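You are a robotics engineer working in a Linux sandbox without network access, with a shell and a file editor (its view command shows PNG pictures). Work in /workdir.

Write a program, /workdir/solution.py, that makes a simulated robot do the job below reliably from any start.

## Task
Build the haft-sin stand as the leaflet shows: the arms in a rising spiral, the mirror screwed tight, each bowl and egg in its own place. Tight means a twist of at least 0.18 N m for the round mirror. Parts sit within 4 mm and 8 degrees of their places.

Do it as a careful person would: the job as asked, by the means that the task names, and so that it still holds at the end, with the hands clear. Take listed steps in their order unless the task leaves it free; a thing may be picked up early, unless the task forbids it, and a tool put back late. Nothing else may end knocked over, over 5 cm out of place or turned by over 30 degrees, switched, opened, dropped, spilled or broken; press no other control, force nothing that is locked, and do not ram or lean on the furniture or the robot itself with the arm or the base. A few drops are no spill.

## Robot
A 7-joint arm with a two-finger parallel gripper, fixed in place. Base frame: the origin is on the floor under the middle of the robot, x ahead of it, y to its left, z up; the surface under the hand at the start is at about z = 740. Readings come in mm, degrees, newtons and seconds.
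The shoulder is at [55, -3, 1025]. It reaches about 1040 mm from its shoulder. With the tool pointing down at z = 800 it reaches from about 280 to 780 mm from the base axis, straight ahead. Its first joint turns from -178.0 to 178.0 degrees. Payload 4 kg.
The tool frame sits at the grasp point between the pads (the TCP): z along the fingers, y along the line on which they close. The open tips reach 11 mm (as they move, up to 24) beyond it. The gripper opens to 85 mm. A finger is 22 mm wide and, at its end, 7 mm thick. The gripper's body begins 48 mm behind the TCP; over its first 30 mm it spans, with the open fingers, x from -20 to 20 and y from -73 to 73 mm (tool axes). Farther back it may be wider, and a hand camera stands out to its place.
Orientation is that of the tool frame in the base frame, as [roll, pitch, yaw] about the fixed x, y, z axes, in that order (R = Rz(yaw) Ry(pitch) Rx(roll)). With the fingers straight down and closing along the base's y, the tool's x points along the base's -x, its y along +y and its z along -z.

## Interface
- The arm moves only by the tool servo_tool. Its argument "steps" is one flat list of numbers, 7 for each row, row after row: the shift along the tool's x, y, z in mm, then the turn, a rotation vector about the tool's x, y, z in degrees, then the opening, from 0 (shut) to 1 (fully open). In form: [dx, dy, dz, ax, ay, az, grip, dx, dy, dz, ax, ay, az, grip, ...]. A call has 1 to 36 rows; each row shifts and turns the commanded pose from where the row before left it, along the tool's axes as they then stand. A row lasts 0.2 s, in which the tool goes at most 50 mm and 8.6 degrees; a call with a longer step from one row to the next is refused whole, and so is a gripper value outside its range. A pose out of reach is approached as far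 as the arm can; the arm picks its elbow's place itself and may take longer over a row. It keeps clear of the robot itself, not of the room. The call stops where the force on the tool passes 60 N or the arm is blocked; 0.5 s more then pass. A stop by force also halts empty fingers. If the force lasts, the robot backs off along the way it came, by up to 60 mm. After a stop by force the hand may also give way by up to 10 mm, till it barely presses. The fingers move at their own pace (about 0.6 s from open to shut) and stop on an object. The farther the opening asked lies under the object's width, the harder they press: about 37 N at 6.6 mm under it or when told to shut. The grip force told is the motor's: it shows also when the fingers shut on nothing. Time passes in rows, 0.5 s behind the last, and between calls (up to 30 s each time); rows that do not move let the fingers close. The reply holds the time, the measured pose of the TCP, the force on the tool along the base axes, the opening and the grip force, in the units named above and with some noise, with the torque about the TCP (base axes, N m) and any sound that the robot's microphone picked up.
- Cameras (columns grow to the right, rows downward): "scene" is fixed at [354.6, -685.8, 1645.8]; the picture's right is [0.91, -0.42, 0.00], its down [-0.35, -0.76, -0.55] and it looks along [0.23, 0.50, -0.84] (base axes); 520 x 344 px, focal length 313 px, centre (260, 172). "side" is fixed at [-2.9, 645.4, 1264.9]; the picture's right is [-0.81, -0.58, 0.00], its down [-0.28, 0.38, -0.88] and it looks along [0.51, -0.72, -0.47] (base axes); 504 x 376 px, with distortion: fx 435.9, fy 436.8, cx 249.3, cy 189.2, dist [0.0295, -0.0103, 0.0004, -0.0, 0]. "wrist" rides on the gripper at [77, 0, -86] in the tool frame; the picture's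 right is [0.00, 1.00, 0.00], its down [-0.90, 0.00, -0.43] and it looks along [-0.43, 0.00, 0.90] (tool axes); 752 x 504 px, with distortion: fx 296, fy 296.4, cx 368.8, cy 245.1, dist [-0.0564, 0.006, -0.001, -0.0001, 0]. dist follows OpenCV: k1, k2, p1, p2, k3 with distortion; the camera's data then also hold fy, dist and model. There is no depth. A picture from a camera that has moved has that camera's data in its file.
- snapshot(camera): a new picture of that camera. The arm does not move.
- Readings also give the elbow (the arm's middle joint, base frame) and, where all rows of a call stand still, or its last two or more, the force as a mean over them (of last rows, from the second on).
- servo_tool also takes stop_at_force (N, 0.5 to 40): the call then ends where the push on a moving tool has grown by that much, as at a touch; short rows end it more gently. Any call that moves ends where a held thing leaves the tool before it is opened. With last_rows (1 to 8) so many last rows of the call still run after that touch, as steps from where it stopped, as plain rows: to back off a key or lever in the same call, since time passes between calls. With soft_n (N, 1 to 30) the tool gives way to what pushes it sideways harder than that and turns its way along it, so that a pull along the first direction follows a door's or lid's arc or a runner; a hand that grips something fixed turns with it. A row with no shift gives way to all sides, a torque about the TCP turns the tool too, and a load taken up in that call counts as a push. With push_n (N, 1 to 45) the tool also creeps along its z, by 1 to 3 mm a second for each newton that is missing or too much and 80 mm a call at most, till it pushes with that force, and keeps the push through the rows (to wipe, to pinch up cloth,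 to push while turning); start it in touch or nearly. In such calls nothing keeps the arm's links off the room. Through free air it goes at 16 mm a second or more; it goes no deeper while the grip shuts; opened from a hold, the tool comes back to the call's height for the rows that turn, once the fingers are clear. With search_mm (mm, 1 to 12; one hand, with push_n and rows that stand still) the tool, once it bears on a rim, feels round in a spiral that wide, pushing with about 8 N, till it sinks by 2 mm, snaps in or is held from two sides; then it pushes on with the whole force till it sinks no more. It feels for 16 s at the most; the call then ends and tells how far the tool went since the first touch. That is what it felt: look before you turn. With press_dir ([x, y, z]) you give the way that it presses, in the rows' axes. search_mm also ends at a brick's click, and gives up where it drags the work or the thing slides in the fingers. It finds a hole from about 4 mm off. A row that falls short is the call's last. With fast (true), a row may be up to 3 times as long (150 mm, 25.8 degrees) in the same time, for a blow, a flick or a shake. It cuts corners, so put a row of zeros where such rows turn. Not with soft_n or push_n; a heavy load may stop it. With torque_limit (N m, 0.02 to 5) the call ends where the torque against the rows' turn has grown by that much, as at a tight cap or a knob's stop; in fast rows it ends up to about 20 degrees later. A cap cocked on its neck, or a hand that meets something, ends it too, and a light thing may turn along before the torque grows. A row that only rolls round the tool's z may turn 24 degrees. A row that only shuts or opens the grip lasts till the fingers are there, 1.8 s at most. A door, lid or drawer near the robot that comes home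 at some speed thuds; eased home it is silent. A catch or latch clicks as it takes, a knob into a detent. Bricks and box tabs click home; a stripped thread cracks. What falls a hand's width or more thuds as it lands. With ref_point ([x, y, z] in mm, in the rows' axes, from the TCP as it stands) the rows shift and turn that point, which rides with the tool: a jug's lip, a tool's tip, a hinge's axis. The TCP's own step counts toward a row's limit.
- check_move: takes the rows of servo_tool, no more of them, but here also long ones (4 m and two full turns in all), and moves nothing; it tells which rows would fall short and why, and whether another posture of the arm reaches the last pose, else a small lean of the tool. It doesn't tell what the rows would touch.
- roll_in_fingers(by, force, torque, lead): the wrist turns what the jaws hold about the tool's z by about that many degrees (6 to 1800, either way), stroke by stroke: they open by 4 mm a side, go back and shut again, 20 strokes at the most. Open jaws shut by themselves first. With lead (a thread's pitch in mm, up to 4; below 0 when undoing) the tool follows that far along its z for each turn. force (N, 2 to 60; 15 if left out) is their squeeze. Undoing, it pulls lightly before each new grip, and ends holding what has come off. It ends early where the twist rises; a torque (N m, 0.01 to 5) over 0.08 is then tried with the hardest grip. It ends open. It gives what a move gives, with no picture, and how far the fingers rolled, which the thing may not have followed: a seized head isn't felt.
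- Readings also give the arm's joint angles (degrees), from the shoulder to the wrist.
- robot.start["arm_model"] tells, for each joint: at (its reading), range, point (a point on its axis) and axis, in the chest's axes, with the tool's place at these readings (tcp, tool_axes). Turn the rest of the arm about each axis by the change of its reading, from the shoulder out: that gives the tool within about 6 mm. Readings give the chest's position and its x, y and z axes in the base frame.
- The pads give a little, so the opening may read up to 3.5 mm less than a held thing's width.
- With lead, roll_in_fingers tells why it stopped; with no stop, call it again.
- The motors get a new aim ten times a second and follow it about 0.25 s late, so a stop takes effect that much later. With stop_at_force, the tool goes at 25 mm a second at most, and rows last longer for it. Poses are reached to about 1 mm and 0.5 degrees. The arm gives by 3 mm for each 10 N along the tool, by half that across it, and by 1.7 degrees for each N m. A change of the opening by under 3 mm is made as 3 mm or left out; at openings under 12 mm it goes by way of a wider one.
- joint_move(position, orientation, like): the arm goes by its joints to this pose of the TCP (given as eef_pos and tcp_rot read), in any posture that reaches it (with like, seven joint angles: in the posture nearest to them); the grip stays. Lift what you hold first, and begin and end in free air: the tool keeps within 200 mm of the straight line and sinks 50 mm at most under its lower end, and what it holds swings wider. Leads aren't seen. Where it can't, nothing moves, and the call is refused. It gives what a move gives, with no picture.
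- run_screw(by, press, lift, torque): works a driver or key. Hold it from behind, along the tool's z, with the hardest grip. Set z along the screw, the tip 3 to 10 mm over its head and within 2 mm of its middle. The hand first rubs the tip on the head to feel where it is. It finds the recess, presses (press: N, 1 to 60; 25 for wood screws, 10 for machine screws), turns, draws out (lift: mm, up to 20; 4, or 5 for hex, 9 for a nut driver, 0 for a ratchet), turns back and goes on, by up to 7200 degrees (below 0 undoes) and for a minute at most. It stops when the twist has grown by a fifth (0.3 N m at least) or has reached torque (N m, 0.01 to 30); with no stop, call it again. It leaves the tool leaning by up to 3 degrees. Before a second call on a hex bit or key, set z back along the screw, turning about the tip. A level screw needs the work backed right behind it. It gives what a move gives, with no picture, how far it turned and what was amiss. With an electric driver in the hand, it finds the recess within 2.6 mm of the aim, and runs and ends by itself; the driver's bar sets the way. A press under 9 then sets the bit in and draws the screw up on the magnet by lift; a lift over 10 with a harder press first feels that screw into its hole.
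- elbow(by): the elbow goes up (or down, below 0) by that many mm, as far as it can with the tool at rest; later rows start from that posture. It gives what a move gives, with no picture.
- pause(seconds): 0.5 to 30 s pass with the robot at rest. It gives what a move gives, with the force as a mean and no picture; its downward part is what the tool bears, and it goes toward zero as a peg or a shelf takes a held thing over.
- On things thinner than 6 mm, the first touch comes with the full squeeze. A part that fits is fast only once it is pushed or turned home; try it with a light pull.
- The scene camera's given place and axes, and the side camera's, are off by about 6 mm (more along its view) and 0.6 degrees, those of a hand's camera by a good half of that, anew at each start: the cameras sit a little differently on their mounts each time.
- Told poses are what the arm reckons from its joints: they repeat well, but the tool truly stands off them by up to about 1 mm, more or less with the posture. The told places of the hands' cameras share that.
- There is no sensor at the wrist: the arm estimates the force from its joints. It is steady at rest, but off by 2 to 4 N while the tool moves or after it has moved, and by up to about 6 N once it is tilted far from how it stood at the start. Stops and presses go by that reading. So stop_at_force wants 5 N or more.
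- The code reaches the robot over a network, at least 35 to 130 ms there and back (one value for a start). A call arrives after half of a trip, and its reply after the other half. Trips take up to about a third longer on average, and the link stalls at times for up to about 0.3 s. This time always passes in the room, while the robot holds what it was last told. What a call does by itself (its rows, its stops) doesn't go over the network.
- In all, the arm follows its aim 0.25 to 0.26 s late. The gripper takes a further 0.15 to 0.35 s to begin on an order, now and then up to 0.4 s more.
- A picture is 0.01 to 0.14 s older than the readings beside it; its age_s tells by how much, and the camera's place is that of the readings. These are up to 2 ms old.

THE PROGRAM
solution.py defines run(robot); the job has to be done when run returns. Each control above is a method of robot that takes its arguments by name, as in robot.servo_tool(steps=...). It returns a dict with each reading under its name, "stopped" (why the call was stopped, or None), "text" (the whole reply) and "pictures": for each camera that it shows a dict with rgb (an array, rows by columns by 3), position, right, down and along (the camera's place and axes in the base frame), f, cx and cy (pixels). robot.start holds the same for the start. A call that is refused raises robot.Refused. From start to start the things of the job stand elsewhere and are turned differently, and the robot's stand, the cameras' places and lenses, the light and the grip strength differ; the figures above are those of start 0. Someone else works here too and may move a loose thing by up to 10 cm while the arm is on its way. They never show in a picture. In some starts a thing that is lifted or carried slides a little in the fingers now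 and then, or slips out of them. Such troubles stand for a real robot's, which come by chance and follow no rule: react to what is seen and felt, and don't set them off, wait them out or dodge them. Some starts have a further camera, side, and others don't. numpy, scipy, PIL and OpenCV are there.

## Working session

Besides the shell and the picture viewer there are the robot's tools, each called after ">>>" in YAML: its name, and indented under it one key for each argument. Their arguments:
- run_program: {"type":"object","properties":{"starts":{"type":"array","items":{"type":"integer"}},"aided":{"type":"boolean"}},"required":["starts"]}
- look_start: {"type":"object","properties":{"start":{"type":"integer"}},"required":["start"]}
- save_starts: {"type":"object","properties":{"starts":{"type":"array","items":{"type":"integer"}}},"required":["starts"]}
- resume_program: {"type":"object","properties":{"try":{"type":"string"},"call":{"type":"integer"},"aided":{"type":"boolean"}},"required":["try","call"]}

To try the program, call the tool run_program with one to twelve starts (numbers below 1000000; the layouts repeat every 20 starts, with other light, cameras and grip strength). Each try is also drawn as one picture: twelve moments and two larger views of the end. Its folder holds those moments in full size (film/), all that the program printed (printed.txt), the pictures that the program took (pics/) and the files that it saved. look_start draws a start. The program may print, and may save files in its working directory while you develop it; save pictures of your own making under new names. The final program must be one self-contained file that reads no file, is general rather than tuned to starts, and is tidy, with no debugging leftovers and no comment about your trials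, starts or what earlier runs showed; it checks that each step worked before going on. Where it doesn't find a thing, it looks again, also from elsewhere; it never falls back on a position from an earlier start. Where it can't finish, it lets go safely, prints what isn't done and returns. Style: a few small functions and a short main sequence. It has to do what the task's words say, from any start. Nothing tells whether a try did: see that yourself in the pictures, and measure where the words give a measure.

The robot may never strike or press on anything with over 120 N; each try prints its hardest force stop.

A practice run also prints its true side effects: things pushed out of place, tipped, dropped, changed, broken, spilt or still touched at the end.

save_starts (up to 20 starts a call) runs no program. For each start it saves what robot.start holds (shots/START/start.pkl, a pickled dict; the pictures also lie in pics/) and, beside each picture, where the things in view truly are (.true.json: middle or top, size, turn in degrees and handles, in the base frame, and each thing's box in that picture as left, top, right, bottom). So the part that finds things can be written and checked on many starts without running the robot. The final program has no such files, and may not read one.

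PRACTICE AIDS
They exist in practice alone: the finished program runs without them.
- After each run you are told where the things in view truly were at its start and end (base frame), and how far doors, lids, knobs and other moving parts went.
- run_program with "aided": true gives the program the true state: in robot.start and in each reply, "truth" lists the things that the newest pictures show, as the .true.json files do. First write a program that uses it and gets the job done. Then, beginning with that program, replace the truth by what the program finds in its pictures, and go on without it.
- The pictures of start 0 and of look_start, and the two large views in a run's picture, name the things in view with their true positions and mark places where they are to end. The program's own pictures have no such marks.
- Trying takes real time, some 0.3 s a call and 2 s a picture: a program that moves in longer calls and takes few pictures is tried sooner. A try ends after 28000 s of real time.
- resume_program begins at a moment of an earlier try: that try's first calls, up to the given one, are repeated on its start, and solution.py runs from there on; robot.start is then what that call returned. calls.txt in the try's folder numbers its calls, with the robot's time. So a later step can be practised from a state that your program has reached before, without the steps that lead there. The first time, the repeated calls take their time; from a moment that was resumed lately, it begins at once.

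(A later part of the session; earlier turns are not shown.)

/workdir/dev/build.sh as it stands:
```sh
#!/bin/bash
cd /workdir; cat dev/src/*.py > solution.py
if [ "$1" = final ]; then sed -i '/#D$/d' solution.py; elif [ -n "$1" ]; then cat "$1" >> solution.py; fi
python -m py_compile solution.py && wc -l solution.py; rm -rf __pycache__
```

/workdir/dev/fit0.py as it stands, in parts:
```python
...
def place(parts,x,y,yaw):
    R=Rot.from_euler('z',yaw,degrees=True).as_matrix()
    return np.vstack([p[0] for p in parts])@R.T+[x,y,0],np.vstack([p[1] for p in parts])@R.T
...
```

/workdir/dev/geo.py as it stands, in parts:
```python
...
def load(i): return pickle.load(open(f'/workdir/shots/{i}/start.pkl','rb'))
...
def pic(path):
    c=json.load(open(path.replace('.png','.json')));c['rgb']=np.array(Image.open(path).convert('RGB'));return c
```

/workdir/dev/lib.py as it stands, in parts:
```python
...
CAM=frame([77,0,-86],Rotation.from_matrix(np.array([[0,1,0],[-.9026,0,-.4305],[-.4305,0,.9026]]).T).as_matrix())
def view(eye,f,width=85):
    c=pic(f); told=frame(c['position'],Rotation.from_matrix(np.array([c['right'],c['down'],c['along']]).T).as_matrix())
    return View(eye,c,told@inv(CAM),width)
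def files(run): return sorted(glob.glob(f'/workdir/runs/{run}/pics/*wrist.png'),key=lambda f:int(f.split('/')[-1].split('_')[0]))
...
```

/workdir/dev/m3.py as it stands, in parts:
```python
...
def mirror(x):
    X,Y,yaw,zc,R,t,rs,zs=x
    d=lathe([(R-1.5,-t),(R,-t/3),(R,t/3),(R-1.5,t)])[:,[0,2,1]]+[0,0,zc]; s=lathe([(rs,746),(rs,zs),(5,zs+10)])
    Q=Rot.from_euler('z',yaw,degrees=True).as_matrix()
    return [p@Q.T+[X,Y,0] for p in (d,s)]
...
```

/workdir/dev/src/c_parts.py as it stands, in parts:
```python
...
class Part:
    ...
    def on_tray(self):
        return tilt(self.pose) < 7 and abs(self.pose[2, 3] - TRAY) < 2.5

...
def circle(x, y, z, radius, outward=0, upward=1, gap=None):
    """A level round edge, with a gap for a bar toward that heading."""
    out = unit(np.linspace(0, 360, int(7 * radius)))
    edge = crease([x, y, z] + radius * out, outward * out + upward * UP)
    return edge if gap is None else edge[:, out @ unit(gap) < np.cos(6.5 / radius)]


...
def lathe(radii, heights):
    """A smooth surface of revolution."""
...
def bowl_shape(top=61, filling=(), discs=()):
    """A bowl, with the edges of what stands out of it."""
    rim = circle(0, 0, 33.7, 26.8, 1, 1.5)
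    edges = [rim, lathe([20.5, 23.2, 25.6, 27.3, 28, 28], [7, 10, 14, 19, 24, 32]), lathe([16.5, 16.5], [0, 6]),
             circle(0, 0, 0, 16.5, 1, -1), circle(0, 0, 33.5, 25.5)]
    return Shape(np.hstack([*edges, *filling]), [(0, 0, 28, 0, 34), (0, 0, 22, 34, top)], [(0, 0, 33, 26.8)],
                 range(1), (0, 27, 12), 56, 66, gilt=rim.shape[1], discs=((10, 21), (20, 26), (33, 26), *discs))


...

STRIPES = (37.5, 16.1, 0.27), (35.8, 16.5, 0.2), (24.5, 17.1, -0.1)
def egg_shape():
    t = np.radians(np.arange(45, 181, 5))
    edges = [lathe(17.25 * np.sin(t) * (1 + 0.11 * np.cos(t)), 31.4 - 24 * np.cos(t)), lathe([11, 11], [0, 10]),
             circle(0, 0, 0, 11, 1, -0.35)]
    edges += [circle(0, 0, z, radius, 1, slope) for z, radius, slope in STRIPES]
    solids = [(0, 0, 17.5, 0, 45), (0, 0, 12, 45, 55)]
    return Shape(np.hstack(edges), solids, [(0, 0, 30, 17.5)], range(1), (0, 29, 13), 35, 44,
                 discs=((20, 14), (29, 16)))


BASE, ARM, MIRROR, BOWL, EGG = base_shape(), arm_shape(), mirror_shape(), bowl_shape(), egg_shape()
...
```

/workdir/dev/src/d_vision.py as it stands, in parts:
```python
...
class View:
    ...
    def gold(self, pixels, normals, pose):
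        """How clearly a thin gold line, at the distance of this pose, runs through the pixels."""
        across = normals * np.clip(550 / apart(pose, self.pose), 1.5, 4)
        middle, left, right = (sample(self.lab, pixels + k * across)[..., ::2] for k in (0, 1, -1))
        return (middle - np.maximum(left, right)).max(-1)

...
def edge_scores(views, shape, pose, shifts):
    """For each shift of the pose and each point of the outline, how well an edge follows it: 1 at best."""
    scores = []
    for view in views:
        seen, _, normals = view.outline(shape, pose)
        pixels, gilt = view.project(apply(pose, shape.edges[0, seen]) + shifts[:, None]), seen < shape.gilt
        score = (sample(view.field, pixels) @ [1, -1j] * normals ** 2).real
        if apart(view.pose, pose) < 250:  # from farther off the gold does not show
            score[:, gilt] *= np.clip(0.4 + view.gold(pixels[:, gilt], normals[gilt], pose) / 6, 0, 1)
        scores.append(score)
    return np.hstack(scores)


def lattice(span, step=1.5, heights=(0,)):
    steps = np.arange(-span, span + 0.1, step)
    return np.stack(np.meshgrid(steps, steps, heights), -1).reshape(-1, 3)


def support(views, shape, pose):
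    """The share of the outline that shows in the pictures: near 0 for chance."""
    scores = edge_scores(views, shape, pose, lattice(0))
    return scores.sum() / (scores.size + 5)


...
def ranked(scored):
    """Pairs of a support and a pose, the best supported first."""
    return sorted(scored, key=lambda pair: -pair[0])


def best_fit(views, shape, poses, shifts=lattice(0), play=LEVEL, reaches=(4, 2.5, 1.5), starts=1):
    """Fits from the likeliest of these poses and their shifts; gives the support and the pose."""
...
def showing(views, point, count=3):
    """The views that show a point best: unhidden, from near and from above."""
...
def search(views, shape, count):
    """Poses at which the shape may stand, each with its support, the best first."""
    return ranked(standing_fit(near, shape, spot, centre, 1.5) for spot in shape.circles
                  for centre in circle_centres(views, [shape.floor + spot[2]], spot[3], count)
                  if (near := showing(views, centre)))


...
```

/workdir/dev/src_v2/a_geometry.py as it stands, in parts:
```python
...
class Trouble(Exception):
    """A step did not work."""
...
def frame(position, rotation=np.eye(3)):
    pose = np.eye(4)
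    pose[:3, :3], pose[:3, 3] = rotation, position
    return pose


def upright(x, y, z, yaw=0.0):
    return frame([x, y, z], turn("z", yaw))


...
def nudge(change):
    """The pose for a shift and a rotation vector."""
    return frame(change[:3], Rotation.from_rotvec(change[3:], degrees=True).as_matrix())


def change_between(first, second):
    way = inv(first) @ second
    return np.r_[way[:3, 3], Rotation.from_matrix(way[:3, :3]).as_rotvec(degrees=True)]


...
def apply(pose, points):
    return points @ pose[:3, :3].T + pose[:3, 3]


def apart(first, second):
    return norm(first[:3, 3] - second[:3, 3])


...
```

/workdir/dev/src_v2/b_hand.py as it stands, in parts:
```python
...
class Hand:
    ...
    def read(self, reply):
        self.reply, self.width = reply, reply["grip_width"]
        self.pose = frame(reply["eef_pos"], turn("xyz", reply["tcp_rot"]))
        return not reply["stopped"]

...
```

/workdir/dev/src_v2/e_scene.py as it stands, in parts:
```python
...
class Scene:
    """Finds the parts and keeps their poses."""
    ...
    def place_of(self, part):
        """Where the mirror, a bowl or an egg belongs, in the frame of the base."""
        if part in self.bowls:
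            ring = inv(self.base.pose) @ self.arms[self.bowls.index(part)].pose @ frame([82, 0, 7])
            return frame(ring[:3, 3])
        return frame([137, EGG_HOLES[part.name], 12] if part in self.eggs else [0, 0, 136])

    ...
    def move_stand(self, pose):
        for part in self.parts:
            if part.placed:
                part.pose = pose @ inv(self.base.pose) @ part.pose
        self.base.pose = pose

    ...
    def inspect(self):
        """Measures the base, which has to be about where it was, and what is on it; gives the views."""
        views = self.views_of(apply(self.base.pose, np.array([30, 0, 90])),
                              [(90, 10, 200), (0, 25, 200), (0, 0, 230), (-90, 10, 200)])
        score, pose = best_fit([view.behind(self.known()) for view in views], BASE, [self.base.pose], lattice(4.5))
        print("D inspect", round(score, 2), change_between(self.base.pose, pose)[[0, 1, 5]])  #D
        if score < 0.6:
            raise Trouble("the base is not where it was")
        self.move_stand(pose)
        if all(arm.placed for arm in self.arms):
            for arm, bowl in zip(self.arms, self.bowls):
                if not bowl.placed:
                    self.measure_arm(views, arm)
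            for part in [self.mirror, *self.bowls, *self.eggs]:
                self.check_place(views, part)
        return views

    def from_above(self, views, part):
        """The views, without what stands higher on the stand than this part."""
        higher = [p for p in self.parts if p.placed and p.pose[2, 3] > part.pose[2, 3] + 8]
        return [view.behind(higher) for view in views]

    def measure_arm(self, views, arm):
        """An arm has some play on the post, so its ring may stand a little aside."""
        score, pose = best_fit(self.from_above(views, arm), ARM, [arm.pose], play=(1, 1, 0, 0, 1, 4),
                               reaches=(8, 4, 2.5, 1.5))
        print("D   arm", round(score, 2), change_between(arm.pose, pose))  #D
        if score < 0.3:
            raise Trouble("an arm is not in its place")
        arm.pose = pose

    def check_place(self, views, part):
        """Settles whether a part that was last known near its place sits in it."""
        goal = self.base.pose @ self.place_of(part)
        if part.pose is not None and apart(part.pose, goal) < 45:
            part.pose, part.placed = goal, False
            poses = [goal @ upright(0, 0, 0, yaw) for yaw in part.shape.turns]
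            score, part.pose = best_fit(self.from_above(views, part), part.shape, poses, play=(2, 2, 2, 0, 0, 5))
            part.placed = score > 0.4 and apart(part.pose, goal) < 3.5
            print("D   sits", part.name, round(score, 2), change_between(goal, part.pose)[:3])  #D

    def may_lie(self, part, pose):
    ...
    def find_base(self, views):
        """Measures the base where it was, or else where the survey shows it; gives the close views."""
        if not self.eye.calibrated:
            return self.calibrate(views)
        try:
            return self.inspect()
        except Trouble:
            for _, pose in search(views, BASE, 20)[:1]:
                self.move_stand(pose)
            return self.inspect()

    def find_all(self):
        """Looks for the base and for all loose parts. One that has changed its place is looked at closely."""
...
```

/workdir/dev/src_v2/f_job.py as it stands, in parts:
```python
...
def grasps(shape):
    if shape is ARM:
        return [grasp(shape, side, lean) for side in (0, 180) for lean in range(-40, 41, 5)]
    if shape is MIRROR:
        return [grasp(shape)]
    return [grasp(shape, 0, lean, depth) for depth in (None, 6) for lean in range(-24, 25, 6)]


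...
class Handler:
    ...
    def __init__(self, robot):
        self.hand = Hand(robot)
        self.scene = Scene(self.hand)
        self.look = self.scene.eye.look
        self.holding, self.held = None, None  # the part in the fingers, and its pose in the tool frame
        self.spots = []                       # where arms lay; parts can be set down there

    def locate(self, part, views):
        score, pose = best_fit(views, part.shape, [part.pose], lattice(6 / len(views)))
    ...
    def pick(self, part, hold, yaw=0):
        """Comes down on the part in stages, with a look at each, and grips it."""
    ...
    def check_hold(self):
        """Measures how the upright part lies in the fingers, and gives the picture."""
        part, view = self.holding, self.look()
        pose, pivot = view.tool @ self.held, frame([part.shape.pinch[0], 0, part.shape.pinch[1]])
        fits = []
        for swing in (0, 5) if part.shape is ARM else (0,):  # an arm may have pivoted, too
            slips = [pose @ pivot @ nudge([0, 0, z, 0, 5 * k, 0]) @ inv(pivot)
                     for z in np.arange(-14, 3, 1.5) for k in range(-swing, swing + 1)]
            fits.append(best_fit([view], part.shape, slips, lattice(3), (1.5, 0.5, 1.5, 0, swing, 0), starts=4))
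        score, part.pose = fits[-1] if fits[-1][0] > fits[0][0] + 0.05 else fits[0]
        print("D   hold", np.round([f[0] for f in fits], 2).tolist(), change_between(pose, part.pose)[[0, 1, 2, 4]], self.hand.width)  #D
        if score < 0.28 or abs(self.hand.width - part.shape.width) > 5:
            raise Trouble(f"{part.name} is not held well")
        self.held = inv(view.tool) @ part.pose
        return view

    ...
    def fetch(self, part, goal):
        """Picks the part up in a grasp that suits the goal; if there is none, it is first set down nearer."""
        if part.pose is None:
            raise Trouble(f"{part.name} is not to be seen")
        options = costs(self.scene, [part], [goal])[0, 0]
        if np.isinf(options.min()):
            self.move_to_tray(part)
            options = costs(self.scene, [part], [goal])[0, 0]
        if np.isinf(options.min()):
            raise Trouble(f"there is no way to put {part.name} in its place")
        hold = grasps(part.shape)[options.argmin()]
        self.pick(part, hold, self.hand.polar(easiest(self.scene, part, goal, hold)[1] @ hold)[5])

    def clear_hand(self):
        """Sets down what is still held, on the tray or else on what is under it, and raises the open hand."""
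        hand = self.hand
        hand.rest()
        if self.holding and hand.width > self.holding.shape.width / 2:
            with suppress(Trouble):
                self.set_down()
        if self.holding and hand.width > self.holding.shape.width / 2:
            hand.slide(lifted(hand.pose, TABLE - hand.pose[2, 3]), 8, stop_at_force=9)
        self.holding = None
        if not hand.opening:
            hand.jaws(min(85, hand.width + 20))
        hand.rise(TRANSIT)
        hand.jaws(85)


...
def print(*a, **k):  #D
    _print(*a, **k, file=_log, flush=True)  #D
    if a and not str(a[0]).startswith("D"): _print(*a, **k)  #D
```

View /workdir/dev/a.png

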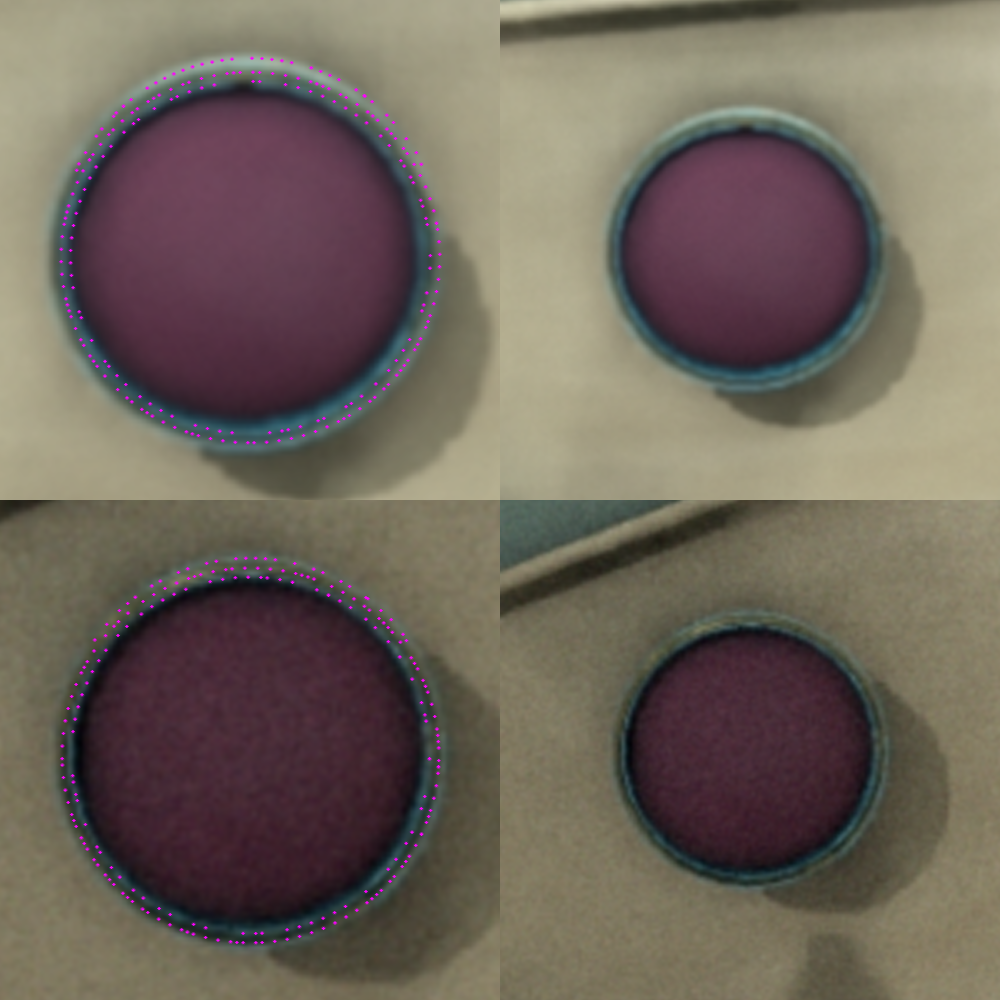

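```bash
cd /workdir/dev; cat > ed.py <<'E'
def sub(f,a,b):
    f='/workdir/dev/src/'+f; s=open(f).read(); assert s.count(a)==1,(f,a,s.count(a)); open(f,'w').write(s.replace(a,b))
E
python - <<'E'
from ed import sub
sub('c_parts.py','''    edges = [rim, lathe([20.5, 23.2, 25.6, 27.3, 28, 28], [7, 10, 14, 19, 24, 32]), lathe([16.5, 16.5], [0, 6]),
             circle(0, 0, 0, 16.5, 1, -1), circle(0, 0, 33.5, 25.5)]''','''    wall = lathe([20.5, 23.2, 25.6, 27.3, 28, 28], [7, 10, 14, 19, 24, 32])
    edges = [rim, wall, lathe([16.5, 16.5], [0, 6]), circle(0, 0, 0, 16.5, 1, -1), circle(0, 0, 33.5, 25.5),
             circle(0, 0, 33.5, 28, -1, 0)]''')
sub('d_vision.py','np.clip(0.4 + view.gold(pixels[:, gilt], normals[gilt], pose) / 6, 0, 1)','np.clip(0.6 + view.gold(pixels[:, gilt], normals[gilt], pose) / 8, 0.4, 1)')
E
OMP_NUM_THREADS=1 python w19.py
```

```text
sprouts   16   -6 0.79 [-0.1  0.3] [0.81 0.81 0.75] [0.1 0.1 0. ] | free 0.79 [-1.1  0.2 -1.6] z 0.81 [ 0.  -0.2]
sprouts   9     0 0.76 [-0.   0.1] [0.76 0.74 0.76] [0.2 0.3 0.2] | free 0.74 [-0.2  0.1 -1.1] z 0.73 [ 0.1 -0.7]
sprouts   9     6 0.25 [ 1.5 -0.2] [0.54 0.43 0.21] [6.4 7.  0.6] | free 0.04 [-1.1  1.8 -0. ] z 0.00 [-0.7  5.1]
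sprouts   9    -6 0.78 [ 0.1 -0.1] [0.81 0.78 0.75] [0.1 0.  0.2] | free 0.79 [0.2 0.4 0.3] z 0.78 [0.3 0.1]
sprouts   5     0 0.75 [-0.1 -0. ] [0.72 0.77 0.75] [0.3 0.1 0.2] | free 0.76 [-0.6  0.4 -0.4] z 0.77 [0.3 0.5]
samanu    16  -12 0.86 [-0.1  0.4] [0.86 0.85 0.84] [0.3 0.1 0.3] | free 0.85 [ 0.8 -0.1 -0.2] z 0.85 [-0.1 -1. ]
samanu    9     0 0.81 [0.  0.1] [0.76 0.79 0.83] [0.1 0.1 0.1] | free 0.82 [-0.1  0.2 -0.7] z 0.82 [ 0.2 -0.6]
samanu    5     0 0.81 [-0.1  0. ] [0.75 0.81 0.83] [0.1 0.2 0.2] | free 0.83 [0.2 0.3 0.1] z 0.83 [ 0.1 -0.4]
senjed    16    0 0.86 [-0.2  0.1] [0.86 0.86 0.83] [0.2 0.  0.1] | free 0.80 [ 1.2  0.  -0.2] z 0.80 [-0.  -1.2]
senjed    9     0 0.88 [-0.1  0. ] [0.88 0.87 0.86] [0.1 0.1 0.2] | free 0.77 [-0.1  0.3 -0. ] z 0.76 [ 0.2 -0. ]
senjed    5     0 0.82 [-0.1 -0. ] [0.77 0.81 0.83] [0.3 0.1 0.2] | free 0.76 [0.2 0.4 0.5] z 0.75 [0.2 0.4]
garlic    16  -12 0.74 [0.2 0. ] [0.76 0.77 0.68] [0.1 0.2 0.2] | free 0.67 [-0.1  0.1 -0.1] z 0.67 [ 0.1 -0. ]
garlic    9     0 0.81 [-0. -0.] [0.84 0.83 0.75] [0.2 0.1 0.1] | free 0.67 [-0.6  0.3 -0.8] z 0.66 [ 0.3 -0.2]
garlic    5   -12 0.75 [-0.  0.] [0.82 0.78 0.66] [0.1 0.1 0.1] | free 0.60 [ 0.1  0.2 -0.1] z 0.60 [ 0.2 -0.2]
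apple     16  -12 0.78 [0.  0.1] [0.78 0.78 0.76] [0.2 0.  0.2] | free 0.71 [-0.9  0.2 -6.2] z 0.69 [ 0.3 -5.7]
apple     9     0 0.80 [-0.1 -0.1] [0.8  0.8  0.78] [0.1 0.2 0.2] | free 0.67 [-1.   0.2  0.3] z 0.63 [0.3 2. ]
apple     5    18 0.73 [0.2 0.2] [0.7  0.74 0.71] [0.1 0.1 0.1] | free 0.77 [ 0.3  0.1 -0.7] z 0.76 [ 0.3 -2.3]
sumac     16    0 0.85 [ 0.1 -0. ] [0.84 0.85 0.85] [0.2 0.2 0.2] | free 0.81 [ 0.7 -0.2  0.4] z 0.81 [ 0.2 -0.5]
sumac     9     0 0.88 [-0. -0.] [0.88 0.87 0.85] [0.1 0.  0.2] | free 0.81 [0.1 0.2 0.1] z 0.81 [0.3 0. ]
coins     16    0 0.85 [-0.1  0.1] [0.85 0.85 0.83] [0.1 0.1 0.2] | free 0.83 [1.7 0.2 1.4] z 0.77 [ 0.6 -0.5]
coins     9     0 0.77 [-0.   0.1] [0.72 0.75 0.81] [0.  0.1 0.1] | free 0.83 [0.9 0.5 0.6] z 0.82 [ 0.1 -0.5]
yellow egg16    0 0.82 [0. 0.] [0.83 0.81 0.8 ] [0.4 0.2 0.1] | free 0.77 [1.  0.2 1. ] z 0.78 [ 0.1 -0.2]
yellow egg9     0 0.79 [ 0.2 -0.2] [0.83 0.81 0.73] [0.1 0.3 0. ] | free 0.71 [-0.1  0.2  0.1] z 0.72 [0.2 0.3]
blue egg  16   18 0.94 [ 0.  -0.1] [0.91 0.92 0.93] [0.5 0.2 0.1] | free 0.81 [-0.3 -0.6 -2. ] z 0.83 [-0.3 -1.2]
blue egg  9    -6 0.86 [ 0.1 -0.1] [0.88 0.87 0.82] [0.2 0.1 0. ] | free 0.82 [-0.6  0.4  0.3] z 0.82 [0.3 0.9]
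red egg   9    -6 0.82 [ 0.2 -0.2] [0.84 0.84 0.77] [0.1 0.3 0.1] | free 0.70 [-1.2  0.2 -1.3] z 0.69 [ 0.1 -0.1]
pink egg  9     0 0.84 [0.1 0. ] [0.84 0.83 0.82] [0.1 0.2 0. ] | free 0.74 [-0.   0.3  0.1] z 0.74 [ 0.2 -0.1]
0.0 [680.  244.7 746. ]
0.65 [685.88 250.56 746.  ]
0.0 [648. 306. 746.]
0.59 [654.66 311.99 746.  ]
```

```bash
cd /workdir; for r in 036_start16 036_start9 036_start5; do echo $r; grep -E "D   arm|inspect" runs/$r/log.txt | head -32; done; sed -n 323,343p runs/036_start9/log.txt | cut -c1-200
```

```text
036_start16
D inspect 0.85 [ 0.9 -0.3 -0.4]
D   arm 0.67 [-0.5 -0.4  0.   0.   0.4  0.4]
D   arm 0.71 [-0.7 -0.6  0.   0.  -0.3  0.4]
D   arm 0.79 [-0.3  0.9  0.  -0.   0.  -0.7]
D   arm 0.77 [ 0.1  0.1  0.  -0.   0.2 -0.4]
D   arm 0.83 [ 0.   0.3  0.   0.   0.2 -1.5]
D   arm 0.85 [-0.3  0.1  0.  -0.   0.  -2. ]
D   arm 0.77 [-0.4 -0.1  0.  -0.   0.2 -1.9]
D inspect 0.83 [-0.  -0.4  0.3]
D   arm 0.83 [ 0.2  0.3  0.  -0.   0.3 -0.2]
D   arm 0.75 [ 0.1  0.2  0.  -0.   0.3 -0.1]
D inspect 0.71 [-0.  -0.2 -0. ]
D   arm 0.45 [  4.6   0.5   0.    0.  -11.4  -1. ]
D   arm 0.31 [ 1.5 -0.1  0.  -0.   1.7  0.2]
D inspect 0.78 [0.2 0.1 0. ]
D   arm 0.35 [ 1.7  0.8 -0.   0.  -8.8 -1.5]
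D   arm 0.28 [-2.   0.6  0.  -0.   1.2 -0.4]
D inspect 0.77 [-0.4  0.  -0.1]
D   arm 0.39 [  6.5   0.5   0.    0.  -13.5  -0.8]
D   arm 0.27 [-1.6  0.8  0.  -0.   2.6 -0.6]
D inspect 0.78 [-0.2  0.1  0. ]
D   arm 0.38 [ 4.9 -0.1  0.   0.  -7.5 -0.4]
D   arm 0.28 [-3.4  1.4  0.  -0.  -0.3 -1.8]
D inspect 0.78 [-0.3  0.2 -0.1]
D   arm 0.38 [ 0.9 -0.3  0.   0.  -1.7  0.7]
D   arm 0.28 [-3.5  1.1  0.   0.  -0.8 -1.4]
036_start9
D inspect 0.91 [ 0.2 -0.1  0. ]
D inspect 0.91 [ 0.   0.1 -0. ]
D inspect 0.87 [ 0.3  1.  -0.4]
D   arm 0.73 [-0.3 -0.2  0.  -0.  -0.1  0.9]
D   arm 0.71 [-0.2 -0.3  0.   0.  -0.   1.1]
D   arm 0.78 [-0.1  0.1  0.   0.   0.1 -0.1]
D   arm 0.8 [ 0.1 -0.1  0.   0.   0.1 -0.6]
D   arm 0.79 [ 0.2  0.4  0.   0.   0.2 -1.7]
D   arm 0.83 [-0.2 -0.4  0.   0.   0.1 -1.3]
D   arm 0.78 [-0.2  0.1  0.   0.   0.2 -0.8]
D inspect 0.77 [-0.2  0.3 -0. ]
D inspect 0.77 [-0.1 -0.1 -0. ]
D   arm 0.36 [ 0.7  0.1  0.  -0.  -4.2 -0. ]
D inspect 0.62 [ 0.3 -0.1 -0. ]
D   arm 0.66 [-0.6 -0.1  0.  -0.   4.1 -0. ]
D inspect 0.58 [ 0.5 -0.1 -0.1]
D inspect 0.58 [ 0.5 -0.1 -0. ]
D inspect 0.57 [ 0.1 -0.   0. ]
D inspect 0.58 [ 0.1 -0.2  0. ]
D inspect 0.16 [ 0.1 -0.1 -0.1]
D inspect 0.17 [ 0.  -0.  -0.1]
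036_start5
D inspect 0.84 [ 0.1  0.8 -0.3]
D   arm 0.66 [-0.2 -0.3  0.   0.  -0.2  0.8]
D   arm 0.67 [-0.2 -0.3  0.   0.  -0.3  0.9]
D   arm 0.75 [-0.2  0.1  0.   0.  -0.2  0.7]
D   arm 0.71 [-0.  -0.2  0.  -0.  -0.1  0.1]
D   arm 0.76 [-0.   0.4  0.  -0.  -0.2 -0.9]
D   arm 0.82 [-0.2 -0.1  0.  -0.  -0.3 -1.5]
D   arm 0.75 [-0.1  0.1  0.  -0.  -0.  -1.2]
D inspect 0.85 [ 0.1 -0.  -0. ]
D   arm 0.81 [-0.1  0.  -0.   0.   0.1  0. ]
D   arm 0.73 [-0.1  0.1  0.   0.   0.1  0. ]
D inspect 0.84 [0.3 0.  0. ]
D   arm 0.38 [ 1.5  1.   0.  -0.  -9.8 -1.5]
D   arm 0.81 [ 0.1 -0.1  0.  -0.   0.1  0. ]
D   arm 0.73 [ 0.1 -0.1  0.   0.   0.2 -0. ]
D inspect 0.83 [-0.2 -0.1  0. ]
D   arm 0.39 [ 1.4  0.2 -0.   0.  -2.7 -0.1]
D   arm 0.81 [-0.1  0.1  0.  -0.   0.  -0.1]
D   arm 0.73 [-0.   0.1  0.  -0.  -0.1 -0.1]
D inspect 0.84 [-0.1  0.1 -0. ]
D   arm 0.41 [-0.4 -0.2  0.  -0.   1.1  0.3]
D   arm 0.81 [ 0.3 -0.   0.  -0.   0.5 -0. ]
D   arm 0.73 [ 0.1  0.   0.   0.   0.4 -0.1]
D   sits pink egg 0.83 [-0.1 -0.5  0.3]

D   lead 0.72 [659.4  28.5 902.1] 37
D   close red egg 0.69 0.11 [672.3  28.8 885.2] 40 855 False
D   lead 0.61 [608.7  67.7 938.8] 34
D   close red egg 0.45 0.12 [623.3  77.9 913.5] 39 883 True
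D   lead 0.55 [583.5 -50.  905.6] 22
D   close red egg 0.33 0.11 [589.1 -47.5 903.9] 8 873 True
D   lead 0.53 [536.8 -26.1 903.8] 25
D   close red egg 0.32 0.16 [529.7 -18.2 895.2] 14 863 True

D   lead 0.7 [507.5  24.8 810.3] 9
D   close sprouts 0.73 0.48 [508.1  26.  809.9] 9 775 True
D pick sprouts 61.3 [ 448.    3.  818.  174.    5. -124.] 3083.0
D   locate 0.67 0.67 [-0.  -0.1 -0. ]
D   locate 0.65 0.62 [ 0.1 -0.1 -0. ]
D   locate 0.57 0.43 [ 0.  -0.1 -0. ]
D   grip 56.9 31.6 [-0.3 -0.6 -0.5  0.  -0.  -0.2]
D   park 4 0 [516.  50. 787. 180.  12. 130.]
D   carry [984, 984, 984, 984, 975, 980, 981, 981, 982, 982, 982, 981, 818, 818, 818, 818, 818, 818]
D   lower -1.8 [-0.4  0.5  2.  -0.   0.1 -0. ] [-1.6, -1.2, 1.3] True
```

```bash
cd /workdir/dev; python - <<'E'
from ed import sub
sub('c_parts.py','''    edges += [circle(0, 0, z, radius, 1, slope) for z, radius, slope in STRIPES]
''','''    edges += [circle(0, 0, 37.5, 16.1, 1, 0.27), circle(0, 0, 35.8, 16.5, 1, 0.2), circle(0, 0, 24.5, 17.1, 1, -0.1)]
''')
sub('c_parts.py','''STRIPES = (37.5, 16.1, 0.27), (35.8, 16.5, 0.2), (24.5, 17.1, -0.1)
def egg_shape():
''','''def egg_shape():
    """An egg on its wooden foot, with the edges of its stripes."""
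''')
sub('d_vision.py','"""How clearly a thin gold line, at the distance of this pose, runs through the pixels."""','"""How clearly a thin gold or gleaming line, at the distance of this pose, runs through the pixels."""')
sub('e_scene.py','frame([82, 0, 7])','frame([82, 0, 5])')
sub('e_scene.py','else [0, 0, 136])','else [0, 0, 133])')
sub('e_scene.py','''        if score < 0.6:
            raise Trouble("the base is not where it was")
        self.move_stand(pose)
        if all(arm.placed for arm in self.arms):
            for arm, bowl in zip(self.arms, self.bowls):
                if not bowl.placed:
                    self.measure_arm(views, arm)
            for part in [self.mirror, *self.bowls, *self.eggs]:
                self.check_place(views, part)
        return views
''','''        if score < 0.5:
            raise Trouble("the base is not where it was")
        self.move_stand(pose)
        if all(arm.placed for arm in self.arms):
            for part in [self.mirror, *self.bowls[::-1], *self.eggs]:
                if part.pose is None or not part.on_tray():
                    self.check_place(views, part)
            for arm, bowl in zip(self.arms, self.bowls):
                if bowl.pose is not None and bowl.on_tray():
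                    self.measure_arm(views, arm)
        return views
''')
sub('e_scene.py','play=(1, 1, 0, 0, 1, 4)','play=(1, 1, 0, 0, 0, 4)')
sub('e_scene.py','''        """Settles whether a part that was last known near its place sits in it."""
        goal = self.base.pose @ self.place_of(part)
        if part.pose is not None and apart(part.pose, goal) < 45:
            part.pose, part.placed = goal, False
            poses = [goal @ upright(0, 0, 0, yaw) for yaw in part.shape.turns]
            score, part.pose = best_fit(self.from_above(views, part), part.shape, poses, play=(2, 2, 2, 0, 0, 5))
            part.placed = score > 0.4 and apart(part.pose, goal) < 3.5
            print("D   sits", part.name, round(score, 2), change_between(goal, part.pose)[:3])  #D
''','''        """Settles whether a part sits in its place."""
        goal = self.base.pose @ self.place_of(part)
        poses = [goal @ upright(0, 0, 0, yaw) for yaw in part.shape.turns]
        score, pose = best_fit(self.from_above(views, goal), part.shape, poses, play=(2, 2, 0, 0, 0, 5))
        part.placed = score > 0.5 and apart(pose, goal) < 3
        print("D   sits", part.name, round(score, 2), change_between(goal, pose)[:3])  #D
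        if part.placed:
            part.pose = pose
''')
sub('e_scene.py','''    def from_above(self, views, part):
        """The views, without what stands higher on the stand than this part."""
        higher = [p for p in self.parts if p.placed and p.pose[2, 3] > part.pose[2, 3] + 8]
''','''    def from_above(self, views, pose):
        """The views, without what stands higher on the stand than this pose."""
        higher = [p for p in self.parts if p.placed and p.pose[2, 3] > pose[2, 3] + 8]
''')
sub('e_scene.py','self.from_above(views, arm), ARM','self.from_above(views, arm.pose), ARM')
sub('e_scene.py','''        try:
            return self.inspect()
        except Trouble:
            for _, pose in search(views, BASE, 20)[:1]:
                self.move_stand(pose)
            return self.inspect()
''','''        with suppress(Trouble):
            return self.inspect()
        unmoved = support(showing(views, self.base.pose[:3, 3]) or views, BASE, self.base.pose), self.base.pose
        self.move_stand(ranked([unmoved, *search(views, BASE, 20)])[0][1])
        return self.inspect()
''')
sub('f_job.py','''        fits = []
        for swing in (0, 5) if part.shape is ARM else (0,):  # an arm may have pivoted, too
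            slips = [pose @ pivot @ nudge([0, 0, z, 0, 5 * k, 0]) @ inv(pivot)
                     for z in np.arange(-14, 3, 1.5) for k in range(-swing, swing + 1)]
            fits.append(best_fit([view], part.shape, slips, lattice(3), (1.5, 0.5, 1.5, 0, swing, 0), starts=4))
        score, part.pose = fits[-1] if fits[-1][0] > fits[0][0] + 0.05 else fits[0]
''','''        fits, arm = [], part.shape is ARM
        for shift, swing in ((1.5, 0), (1.5, 5)) if arm else ((0, 0), (1.5, 0)):  # the likelier slip first
            slips = [pose @ pivot @ nudge([0, 0, z, 0, 5 * k, 0]) @ inv(pivot)
                     for z in np.arange(-14, 3, 1.5) for k in range(-swing, swing + 1)]
            play = shift, 0.5, 1.5, 0, swing, 0
            fits.append(best_fit([view], part.shape, slips, lattice(2 * shift), play, starts=4))
        score, part.pose = fits[int(fits[1][0] > fits[0][0] + (0.05 if arm else 0.12))]
''')
E
cat > w21.py <<'E'
from lib import *
import pickle
class H: pass
for run,st,idx in (('036_start9','state_3599.pkl',None),('036_start16',None,None),('036_start5',None,None)):
    S=sorted(glob.glob(f'/workdir/runs/{run}/state_*.pkl'),key=lambda f:int(f.split('_')[-1][:-4]))
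    st=pickle.load(open(S[1] if run.endswith('9') else S[0],'rb')); print(run,[f.split('_')[-1] for f in S])
    F=files(run)[1:]; T=[float(l.split()[1]) for l in open(f'/workdir/runs/{run}/calls.txt') if 'snapshot' in l]
    sc=Scene(H()); sc.eye.mount=st['mount']
    for p,(pose,placed) in zip([sc.base,*sc.parts],st['parts']): p.pose,p.placed=pose,placed
    # inspection quadruples: camera aimed at the stand from ~300 mm, in the order of the stations
    aim=apply(sc.base.pose,np.array([30,0,90.])); isaim=[]
    for f in F:
        c=pic(f); tool=frame(c['position'],Rotation.from_matrix(np.array([c['right'],c['down'],c['along']]).T).as_matrix())@inv(CAM); q=apply(inv(tool),aim); isaim.append(abs(q[0]-30)<25 and abs(q[1])<8 and 190<q[2]<260)
    k=0
    while k<len(F)-3:
        if all(isaim[k:k+4]) and T[k]>1500:
            V=[view(sc.eye,f,66) for f in F[k:k+4]]; out=[]
            for part in [sc.mirror,*sc.bowls[::-1],*sc.eggs]:
                goal=sc.base.pose@sc.place_of(part); poses=[goal@upright(0,0,0,y) for y in part.shape.turns]
                s,p=best_fit(sc.from_above(V,goal),part.shape,poses,play=(2,2,0,0,0,5)); part.placed=s>.5 and apart(p,goal)<3
                if part.placed: part.pose=p
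                out.append(f"{part.name[-6:].strip()[:4]} {s:.2f}/{apart(p,goal):.1f}")
            print(int(T[k]),' '.join(out)); k+=4
        else: k+=1
E
OMP_NUM_THREADS=1 python w21.py
```

```text
036_start9 ['243.pkl', '3599.pkl', '3740.pkl', '3887.pkl', '3969.pkl']
1780 mirr 0.62/0.2 coin 0.14/0.5 suma 0.20/2.0 appl 0.17/0.5 garl 0.17/0.7 senj 0.18/1.4 sama 0.14/2.1 prou 0.21/1.3 ow e 0.30/2.2 ue e 0.29/2.5 ed e 0.29/2.9 nk e 0.30/3.4
2743 mirr 0.63/0.2 coin 0.73/0.5 suma 0.83/0.5 appl 0.83/0.3 garl 0.79/0.9 senj 0.76/0.9 sama 0.68/0.9 prou 0.74/0.2 ow e 0.76/1.0 ue e 0.75/1.0 ed e 0.80/1.0 nk e 0.80/0.7
2827 mirr 0.63/0.2 coin 0.73/0.6 suma 0.84/0.4 appl 0.83/0.3 garl 0.80/0.8 senj 0.75/0.8 sama 0.68/0.8 prou 0.74/0.2 ow e 0.79/1.1 ue e 0.75/1.0 ed e 0.81/1.0 nk e 0.81/0.8
3237 mirr 0.63/0.3 coin 0.74/0.8 suma 0.84/0.4 appl 0.82/0.6 garl 0.80/1.1 senj 0.76/1.1 sama 0.70/1.2 prou 0.21/2.5 ow e 0.83/1.5 ue e 0.88/0.6 ed e 0.81/1.3 nk e 0.81/1.0
3574 mirr 0.62/0.3 coin 0.75/0.6 suma 0.85/0.5 appl 0.82/0.4 garl 0.80/1.0 senj 0.77/1.0 sama 0.68/1.0 prou 0.74/0.7 ow e 0.79/1.3 ue e 0.77/1.1 ed e 0.80/1.2 nk e 0.81/0.9
3654 mirr 0.62/0.3 coin 0.74/0.6 suma 0.83/0.4 appl 0.82/0.5 garl 0.80/0.9 senj 0.76/0.9 sama 0.67/1.0 prou 0.74/0.6 ow e 0.78/1.2 ue e 0.76/0.9 ed e 0.81/1.2 nk e 0.80/0.9
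3715 mirr 0.63/0.3 coin 0.73/0.6 suma 0.83/0.5 appl 0.82/0.4 garl 0.80/0.9 senj 0.76/1.0 sama 0.69/1.1 prou 0.74/0.7 ow e 0.78/1.1 ue e 0.75/0.8 ed e 0.81/1.1 nk e 0.80/0.9
3799 mirr 0.62/0.3 coin 0.74/0.7 suma 0.83/0.4 appl 0.82/0.4 garl 0.80/0.9 senj 0.76/0.8 sama 0.68/1.0 prou 0.74/0.5 ow e 0.78/1.2 ue e 0.75/1.0 ed e 0.81/1.1 nk e 0.81/0.8
036_start16 ['1974.pkl', '2501.pkl', '2911.pkl', '3100.pkl', '3281.pkl']
1515 mirr 0.63/0.6 coin 0.17/2.0 suma 0.19/1.6 appl 0.18/0.3 garl 0.12/0.6 senj 0.20/0.9 sama 0.17/2.0 prou 0.35/3.0 ow e 0.25/3.1 ue e 0.30/2.4 ed e 0.30/2.4 nk e 0.35/4.0
2041 mirr 0.64/0.5 coin 0.18/2.2 suma 0.19/1.8 appl 0.81/1.0 garl 0.80/0.8 senj 0.81/0.7 sama 0.74/1.0 prou 0.77/0.9 ow e 0.19/1.2 ue e 0.27/2.0 ed e 0.28/1.4 nk e 0.30/1.2
2565 mirr 0.65/0.5 coin 0.75/0.5 suma 0.83/1.0 appl 0.81/1.0 garl 0.80/0.9 senj 0.82/0.7 sama 0.75/1.2 prou 0.76/0.7 ow e 0.84/1.1 ue e 0.25/1.5 ed e 0.25/2.5 nk e 0.17/2.0
2984 mirr 0.64/0.5 coin 0.74/0.4 suma 0.82/1.0 appl 0.80/1.0 garl 0.80/0.9 senj 0.82/0.6 sama 0.75/0.8 prou 0.76/1.3 ow e 0.83/1.1 ue e 0.26/1.8 ed e 0.25/2.7 nk e 0.18/1.3
3065 mirr 0.64/0.6 coin 0.75/0.6 suma 0.81/1.1 appl 0.80/1.1 garl 0.79/1.0 senj 0.82/0.7 sama 0.74/0.9 prou 0.76/1.4 ow e 0.83/1.0 ue e 0.26/2.6 ed e 0.24/2.5 nk e 0.17/1.1
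3167 mirr 0.64/0.6 coin 0.74/0.4 suma 0.82/1.0 appl 0.80/1.1 garl 0.80/0.9 senj 0.82/0.8 sama 0.75/1.0 prou 0.77/1.5 ow e 0.83/1.2 ue e 0.25/2.2 ed e 0.26/2.8 nk e 0.17/1.4
3245 mirr 0.63/0.6 coin 0.75/0.5 suma 0.82/1.1 appl 0.81/1.1 garl 0.80/0.9 senj 0.81/0.8 sama 0.74/0.9 prou 0.78/1.5 ow e 0.82/1.0 ue e 0.26/2.1 ed e 0.27/3.1 nk e 0.17/1.4
036_start5 ['1970.pkl', '2195.pkl', '2413.pkl', '2632.pkl', '2868.pkl']
```

```bash
cd /workdir/dev; grep "sits the mirror" ../runs/036_start5/log.txt | head -3; python - <<'E'
from ed import sub
sub('e_scene.py','''            for part in [self.mirror, *self.bowls[::-1], *self.eggs]:
''','''            for part in [self.mirror] * (not self.mirror.placed) + self.bowls[::-1] + self.eggs:
''')
sub('e_scene.py','''        """Settles whether a part sits in its place."""
''','''        """Settles whether a part sits in its place; the mirror may still stand high on its thread."""
''')
sub('e_scene.py','''        score, pose = best_fit(self.from_above(views, goal), part.shape, poses, play=(2, 2, 0, 0, 0, 5))
        part.placed = score > 0.5 and apart(pose, goal) < 3
''','''        play = 2, 2, 3 * (part is self.mirror), 0, 0, 5
        score, pose = best_fit(self.from_above(views, goal), part.shape, poses, play=play)
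        part.placed = score > 0.48 and norm((pose - goal)[:2, 3]) < 3
''')
sub('f_job.py','''        hold = grasps(part.shape)[options.argmin()]
        self.pick(''','''        choice = np.argmin([cost + 8 * self.tried.count((part, k)) for k, cost in enumerate(options)])
        self.tried.append((part, choice))
        hold = grasps(part.shape)[choice]
        self.pick(''')
sub('f_job.py','''# where arms lay; parts can be set down there
''','''# where arms lay; parts can be set down there
        self.tried = []                       # parts and their grasps; a new try prefers another grasp
''')
E
cd ..; dev/build.sh
```

```text
D   sits the mirror 0.6 [ 0.   0.  -1.9]
D   sits the mirror 0.61 [ 0.1  0.1 -1.8]
D   sits the mirror 0.6 [ 0.   0.1 -2.1]
1325 solution.py
```

>>> run_program:
  starts: [37,38,39,36]

```text
start 37: the program ran to its end; ended at 5804 s after 2884 calls; force stops 0; side effects: none; picture: runs/037_start37/film.png
truly, at the start (base frame, mm): marble base middle [484.0, 389.0, 814.0], turned -38.0 degrees; ring arm middle [63.0, 558.0, 753.0], turned -145.0 degrees; ring arm middle [97.0, 505.0, 753.0], turned 35.0 degrees; ring arm middle [136.0, 455.0, 753.0], turned -145.0 degrees; ring arm middle [24.0, 608.0, 753.0], turned 35.0 degrees; ring arm middle [159.0, 705.0, 753.0], turned -145.0 degrees; ring arm middle [194.0, 652.0, 753.0], turned 35.0 degrees; ring arm middle [233.0, 602.0, 753.0], turned -145.0 degrees; small bowl of garlic middle [750.0, 136.0, 776.0], turned -42.0 degrees; small bowl of wheat sprouts middle [627.0, 128.0, 774.0], turned -42.0 degrees; small bowl of samanu pudding middle [621.0, 251.0, 762.0], turned -42.0 degrees; small bowl of senjed berries middle [504.0, 120.0, 766.0], turned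 -42.0 degrees; small bowl of apple middle [691.0, 70.0, 776.0], turned -42.0 degrees; small bowl of sumac middle [685.0, 194.0, 766.0], turned -42.0 degrees; small bowl of coins middle [562.0, 185.0, 764.0], turned -42.0 degrees; red painted egg middle [544.0, -13.0, 773.0], turned -42.0 degrees
truly, at the end (base frame, mm): marble base middle [484.0, 391.0, 814.0], turned -38.0 degrees; ring arm middle [525.0, 388.0, 797.0], turned -77.0 degrees; ring arm middle [526.0, 473.0, 839.0], turned 76.0 degrees; ring arm middle [472.0, 432.0, 867.0], turned 177.0 degrees; ring arm middle [555.0, 448.0, 825.0], turned 25.0 degrees; ring arm middle [554.0, 411.0, 811.0], turned -26.0 degrees; ring arm middle [488.0, 396.0, 783.0], turned -128.0 degrees; ring arm middle [489.0, 465.0, 853.0], turned 126.0 degrees; small bowl of garlic middle [589.0, 464.0, 853.0], turned -30.0 degrees; small bowl of wheat sprouts middle [465.0, 366.0, 809.0], turned 170.0 degrees; small bowl of samanu pudding middle [533.0, 350.0, 811.0], turned 101.0 degrees; small bowl of senjed berries middle [588.0, 394.0, 829.0], turned 99.0 degrees; small bowl of apple middle [536.0, 510.0, 867.0], turned -100.0 degrees; small bowl of sumac middle [467.0, 496.0, 871.0], turned -60.0 degrees; small bowl of coins middle [434.0, 434.0, 883.0], turned -80.0 degrees; red painted egg middle [376.0, 365.0, 779.0], turned 73.0 degrees
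Trouble: red egg does not sit in its place
Trouble: the base is not where it was
The stand is built.

start 38: the program ran to its end; ended at 2705 s after 1441 calls; force stops 0; side effects: none; picture: runs/037_start38/film.png
truly, at the start (base frame, mm): marble base middle [546.0, 70.0, 814.0], turned -97.0 degrees; ring arm middle [408.0, 423.0, 753.0], turned 171.0 degrees; ring arm middle [396.0, 360.0, 753.0], turned -9.0 degrees; ring arm middle [389.0, 297.0, 753.0], turned 171.0 degrees; ring arm middle [415.0, 485.0, 753.0], turned -9.0 degrees; ring arm middle [580.0, 460.0, 753.0], turned 171.0 degrees; ring arm middle [568.0, 398.0, 753.0], turned -9.0 degrees; ring arm middle [561.0, 335.0, 753.0], turned 171.0 degrees; small bowl of garlic middle [571.0, -333.0, 776.0], turned -94.0 degrees; small bowl of wheat sprouts middle [490.0, -240.0, 774.0], turned -94.0 degrees; small bowl of samanu pudding middle [584.0, -160.0, 762.0], turned -94.0 degrees; small bowl of senjed berries middle [409.0, -147.0, 766.0], turned -94.0 degrees; small bowl of apple middle [483.0, -326.0, 776.0], turned -94.0 degrees; small bowl of sumac middle [578.0, -246.0, 766.0], turned -94.0 degrees; small bowl of coins middle [497.0, -153.0, 764.0], turned -94.0 degrees; red painted egg middle [328.0, -259.0, 773.0], turned -94.0 degrees
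truly, at the end (base frame, mm): marble base middle [546.0, 69.0, 814.0], turned -98.0 degrees; ring arm middle [564.0, 32.0, 797.0], turned -136.0 degrees; ring arm middle [552.0, 68.0, 783.0], turned 173.0 degrees; ring arm middle [574.0, 101.0, 867.0], turned 119.0 degrees; ring arm middle [599.0, 19.0, 811.0], turned -86.0 degrees; ring arm middle [612.0, 103.0, 853.0], turned 68.0 degrees; ring arm middle [631.0, 38.0, 825.0], turned -34.0 degrees; ring arm middle [637.0, 76.0, 839.0], turned 17.0 degrees; small bowl of garlic middle [663.0, 16.0, 853.0], turned -92.0 degrees; small bowl of wheat sprouts middle [514.0, 73.0, 809.0], turned 122.0 degrees; small bowl of samanu pudding middle [536.0, 6.0, 811.0], turned -73.0 degrees; small bowl of senjed berries middle [602.0, -19.0, 829.0], turned -83.0 degrees; small bowl of apple middle [673.0, 86.0, 867.0], turned -151.0 degrees; small bowl of sumac middle [626.0, 138.0, 871.0], turned -149.0 degrees; small bowl of coins middle [555.0, 135.0, 883.0], turned -83.0 degrees; red painted egg middle [468.0, 149.0, 779.0], turned 166.0 degrees
Trouble: sprouts is not where it was
Trouble: a move was stopped (stopped in row 3: the held thing left the tool; the commanded pose is now the measured one)
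The stand is built.

start 39: the program ran to its end; ended at 2407 s after 1311 calls; force stops 0; side effects: none; picture: runs/037_start39/film.png
truly, at the start (base frame, mm): marble base middle [542.0, 16.0, 814.0], turned -83.0 degrees; ring arm middle [390.0, 340.0, 753.0], turned 175.0 degrees; ring arm middle [382.0, 278.0, 753.0], turned -5.0 degrees; ring arm middle [379.0, 214.0, 753.0], turned 175.0 degrees; ring arm middle [393.0, 404.0, 753.0], turned -5.0 degrees; ring arm middle [559.0, 389.0, 753.0], turned 175.0 degrees; ring arm middle [551.0, 326.0, 753.0], turned -5.0 degrees; ring arm middle [548.0, 263.0, 753.0], turned 175.0 degrees; small bowl of garlic middle [563.0, -408.0, 776.0], turned -92.0 degrees; small bowl of wheat sprouts middle [478.0, -319.0, 774.0], turned -92.0 degrees; small bowl of samanu pudding middle [569.0, -235.0, 762.0], turned -92.0 degrees; small bowl of senjed berries middle [393.0, -229.0, 766.0], turned -92.0 degrees; small bowl of apple middle [476.0, -405.0, 776.0], turned -92.0 degrees; small bowl of sumac middle [566.0, -322.0, 766.0], turned -92.0 degrees; small bowl of coins middle [481.0, -232.0, 764.0], turned -92.0 degrees; red painted egg middle [317.0, -345.0, 773.0], turned -92.0 degrees
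truly, at the end (base frame, mm): marble base middle [542.0, 17.0, 814.0], turned -83.0 degrees; ring arm middle [562.0, 55.0, 867.0], turned 133.0 degrees; ring arm middle [629.0, 45.0, 839.0], turned 31.0 degrees; ring arm middle [606.0, -19.0, 811.0], turned -71.0 degrees; ring arm middle [548.0, 17.0, 783.0], turned -173.0 degrees; ring arm middle [569.0, -14.0, 797.0], turned -122.0 degrees; ring arm middle [633.0, 8.0, 825.0], turned -19.0 degrees; ring arm middle [598.0, 66.0, 853.0], turned 82.0 degrees; small bowl of garlic middle [669.0, -5.0, 853.0], turned -75.0 degrees; small bowl of wheat sprouts middle [510.0, 13.0, 809.0], turned -55.0 degrees; small bowl of samanu pudding middle [548.0, -46.0, 811.0], turned -15.0 degrees; small bowl of senjed berries middle [618.0, -54.0, 829.0], turned 45.0 degrees; small bowl of apple middle [662.0, 65.0, 867.0], turned -156.0 degrees; small bowl of sumac middle [603.0, 104.0, 871.0], turned -115.0 degrees; small bowl of coins middle [535.0, 83.0, 883.0], turned -136.0 degrees; red painted egg middle [447.0, 74.0, 779.0], turned -176.0 degrees
The stand is built.

start 36: the program ran to its end; ended at 2726 s after 1446 calls; force stops 0; side effects: none; picture: runs/037_start36/film.png
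truly, at the start (base frame, mm): marble base middle [442.0, 496.0, 814.0], turned -35.0 degrees; ring arm middle [92.0, 596.0, 753.0], turned -123.0 degrees; ring arm middle [144.0, 559.0, 753.0], turned 57.0 degrees; ring arm middle [198.0, 527.0, 753.0], turned -123.0 degrees; ring arm middle [37.0, 628.0, 753.0], turned 57.0 degrees; ring arm middle [127.0, 768.0, 753.0], turned -123.0 degrees; ring arm middle [179.0, 732.0, 753.0], turned 57.0 degrees; ring arm middle [234.0, 700.0, 753.0], turned -123.0 degrees; small bowl of garlic middle [748.0, 190.0, 776.0], turned -45.0 degrees; small bowl of wheat sprouts middle [624.0, 189.0, 774.0], turned -45.0 degrees; small bowl of samanu pudding middle [626.0, 312.0, 762.0], turned -45.0 degrees; small bowl of senjed berries middle [501.0, 188.0, 766.0], turned -45.0 degrees; small bowl of apple middle [685.0, 128.0, 776.0], turned -45.0 degrees; small bowl of sumac middle [687.0, 251.0, 766.0], turned -45.0 degrees; small bowl of coins middle [563.0, 250.0, 764.0], turned -45.0 degrees; red painted egg middle [533.0, 54.0, 773.0], turned -45.0 degrees
truly, at the end (base frame, mm): marble base middle [442.0, 497.0, 814.0], turned -35.0 degrees; ring arm middle [511.0, 520.0, 811.0], turned -23.0 degrees; ring arm middle [443.0, 571.0, 853.0], turned 130.0 degrees; ring arm middle [483.0, 496.0, 797.0], turned -74.0 degrees; ring arm middle [480.0, 580.0, 839.0], turned 78.0 degrees; ring arm middle [446.0, 502.0, 783.0], turned -126.0 degrees; ring arm middle [510.0, 558.0, 825.0], turned 28.0 degrees; ring arm middle [428.0, 537.0, 867.0], turned -179.0 degrees; small bowl of garlic middle [544.0, 576.0, 853.0], turned -49.0 degrees; small bowl of wheat sprouts middle [424.0, 471.0, 809.0], turned -10.0 degrees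; small bowl of samanu pudding middle [493.0, 460.0, 811.0], turned 40.0 degrees; small bowl of senjed berries middle [546.0, 505.0, 829.0], turned -90.0 degrees; small bowl of apple middle [489.0, 618.0, 867.0], turned -91.0 degrees; small bowl of sumac middle [419.0, 600.0, 871.0], turned -71.0 degrees; small bowl of coins middle [390.0, 536.0, 883.0], turned -88.0 degrees; red painted egg middle [335.0, 466.0, 779.0], turned -131.0 degrees
Trouble: coins is not where it was
The stand is built.
```

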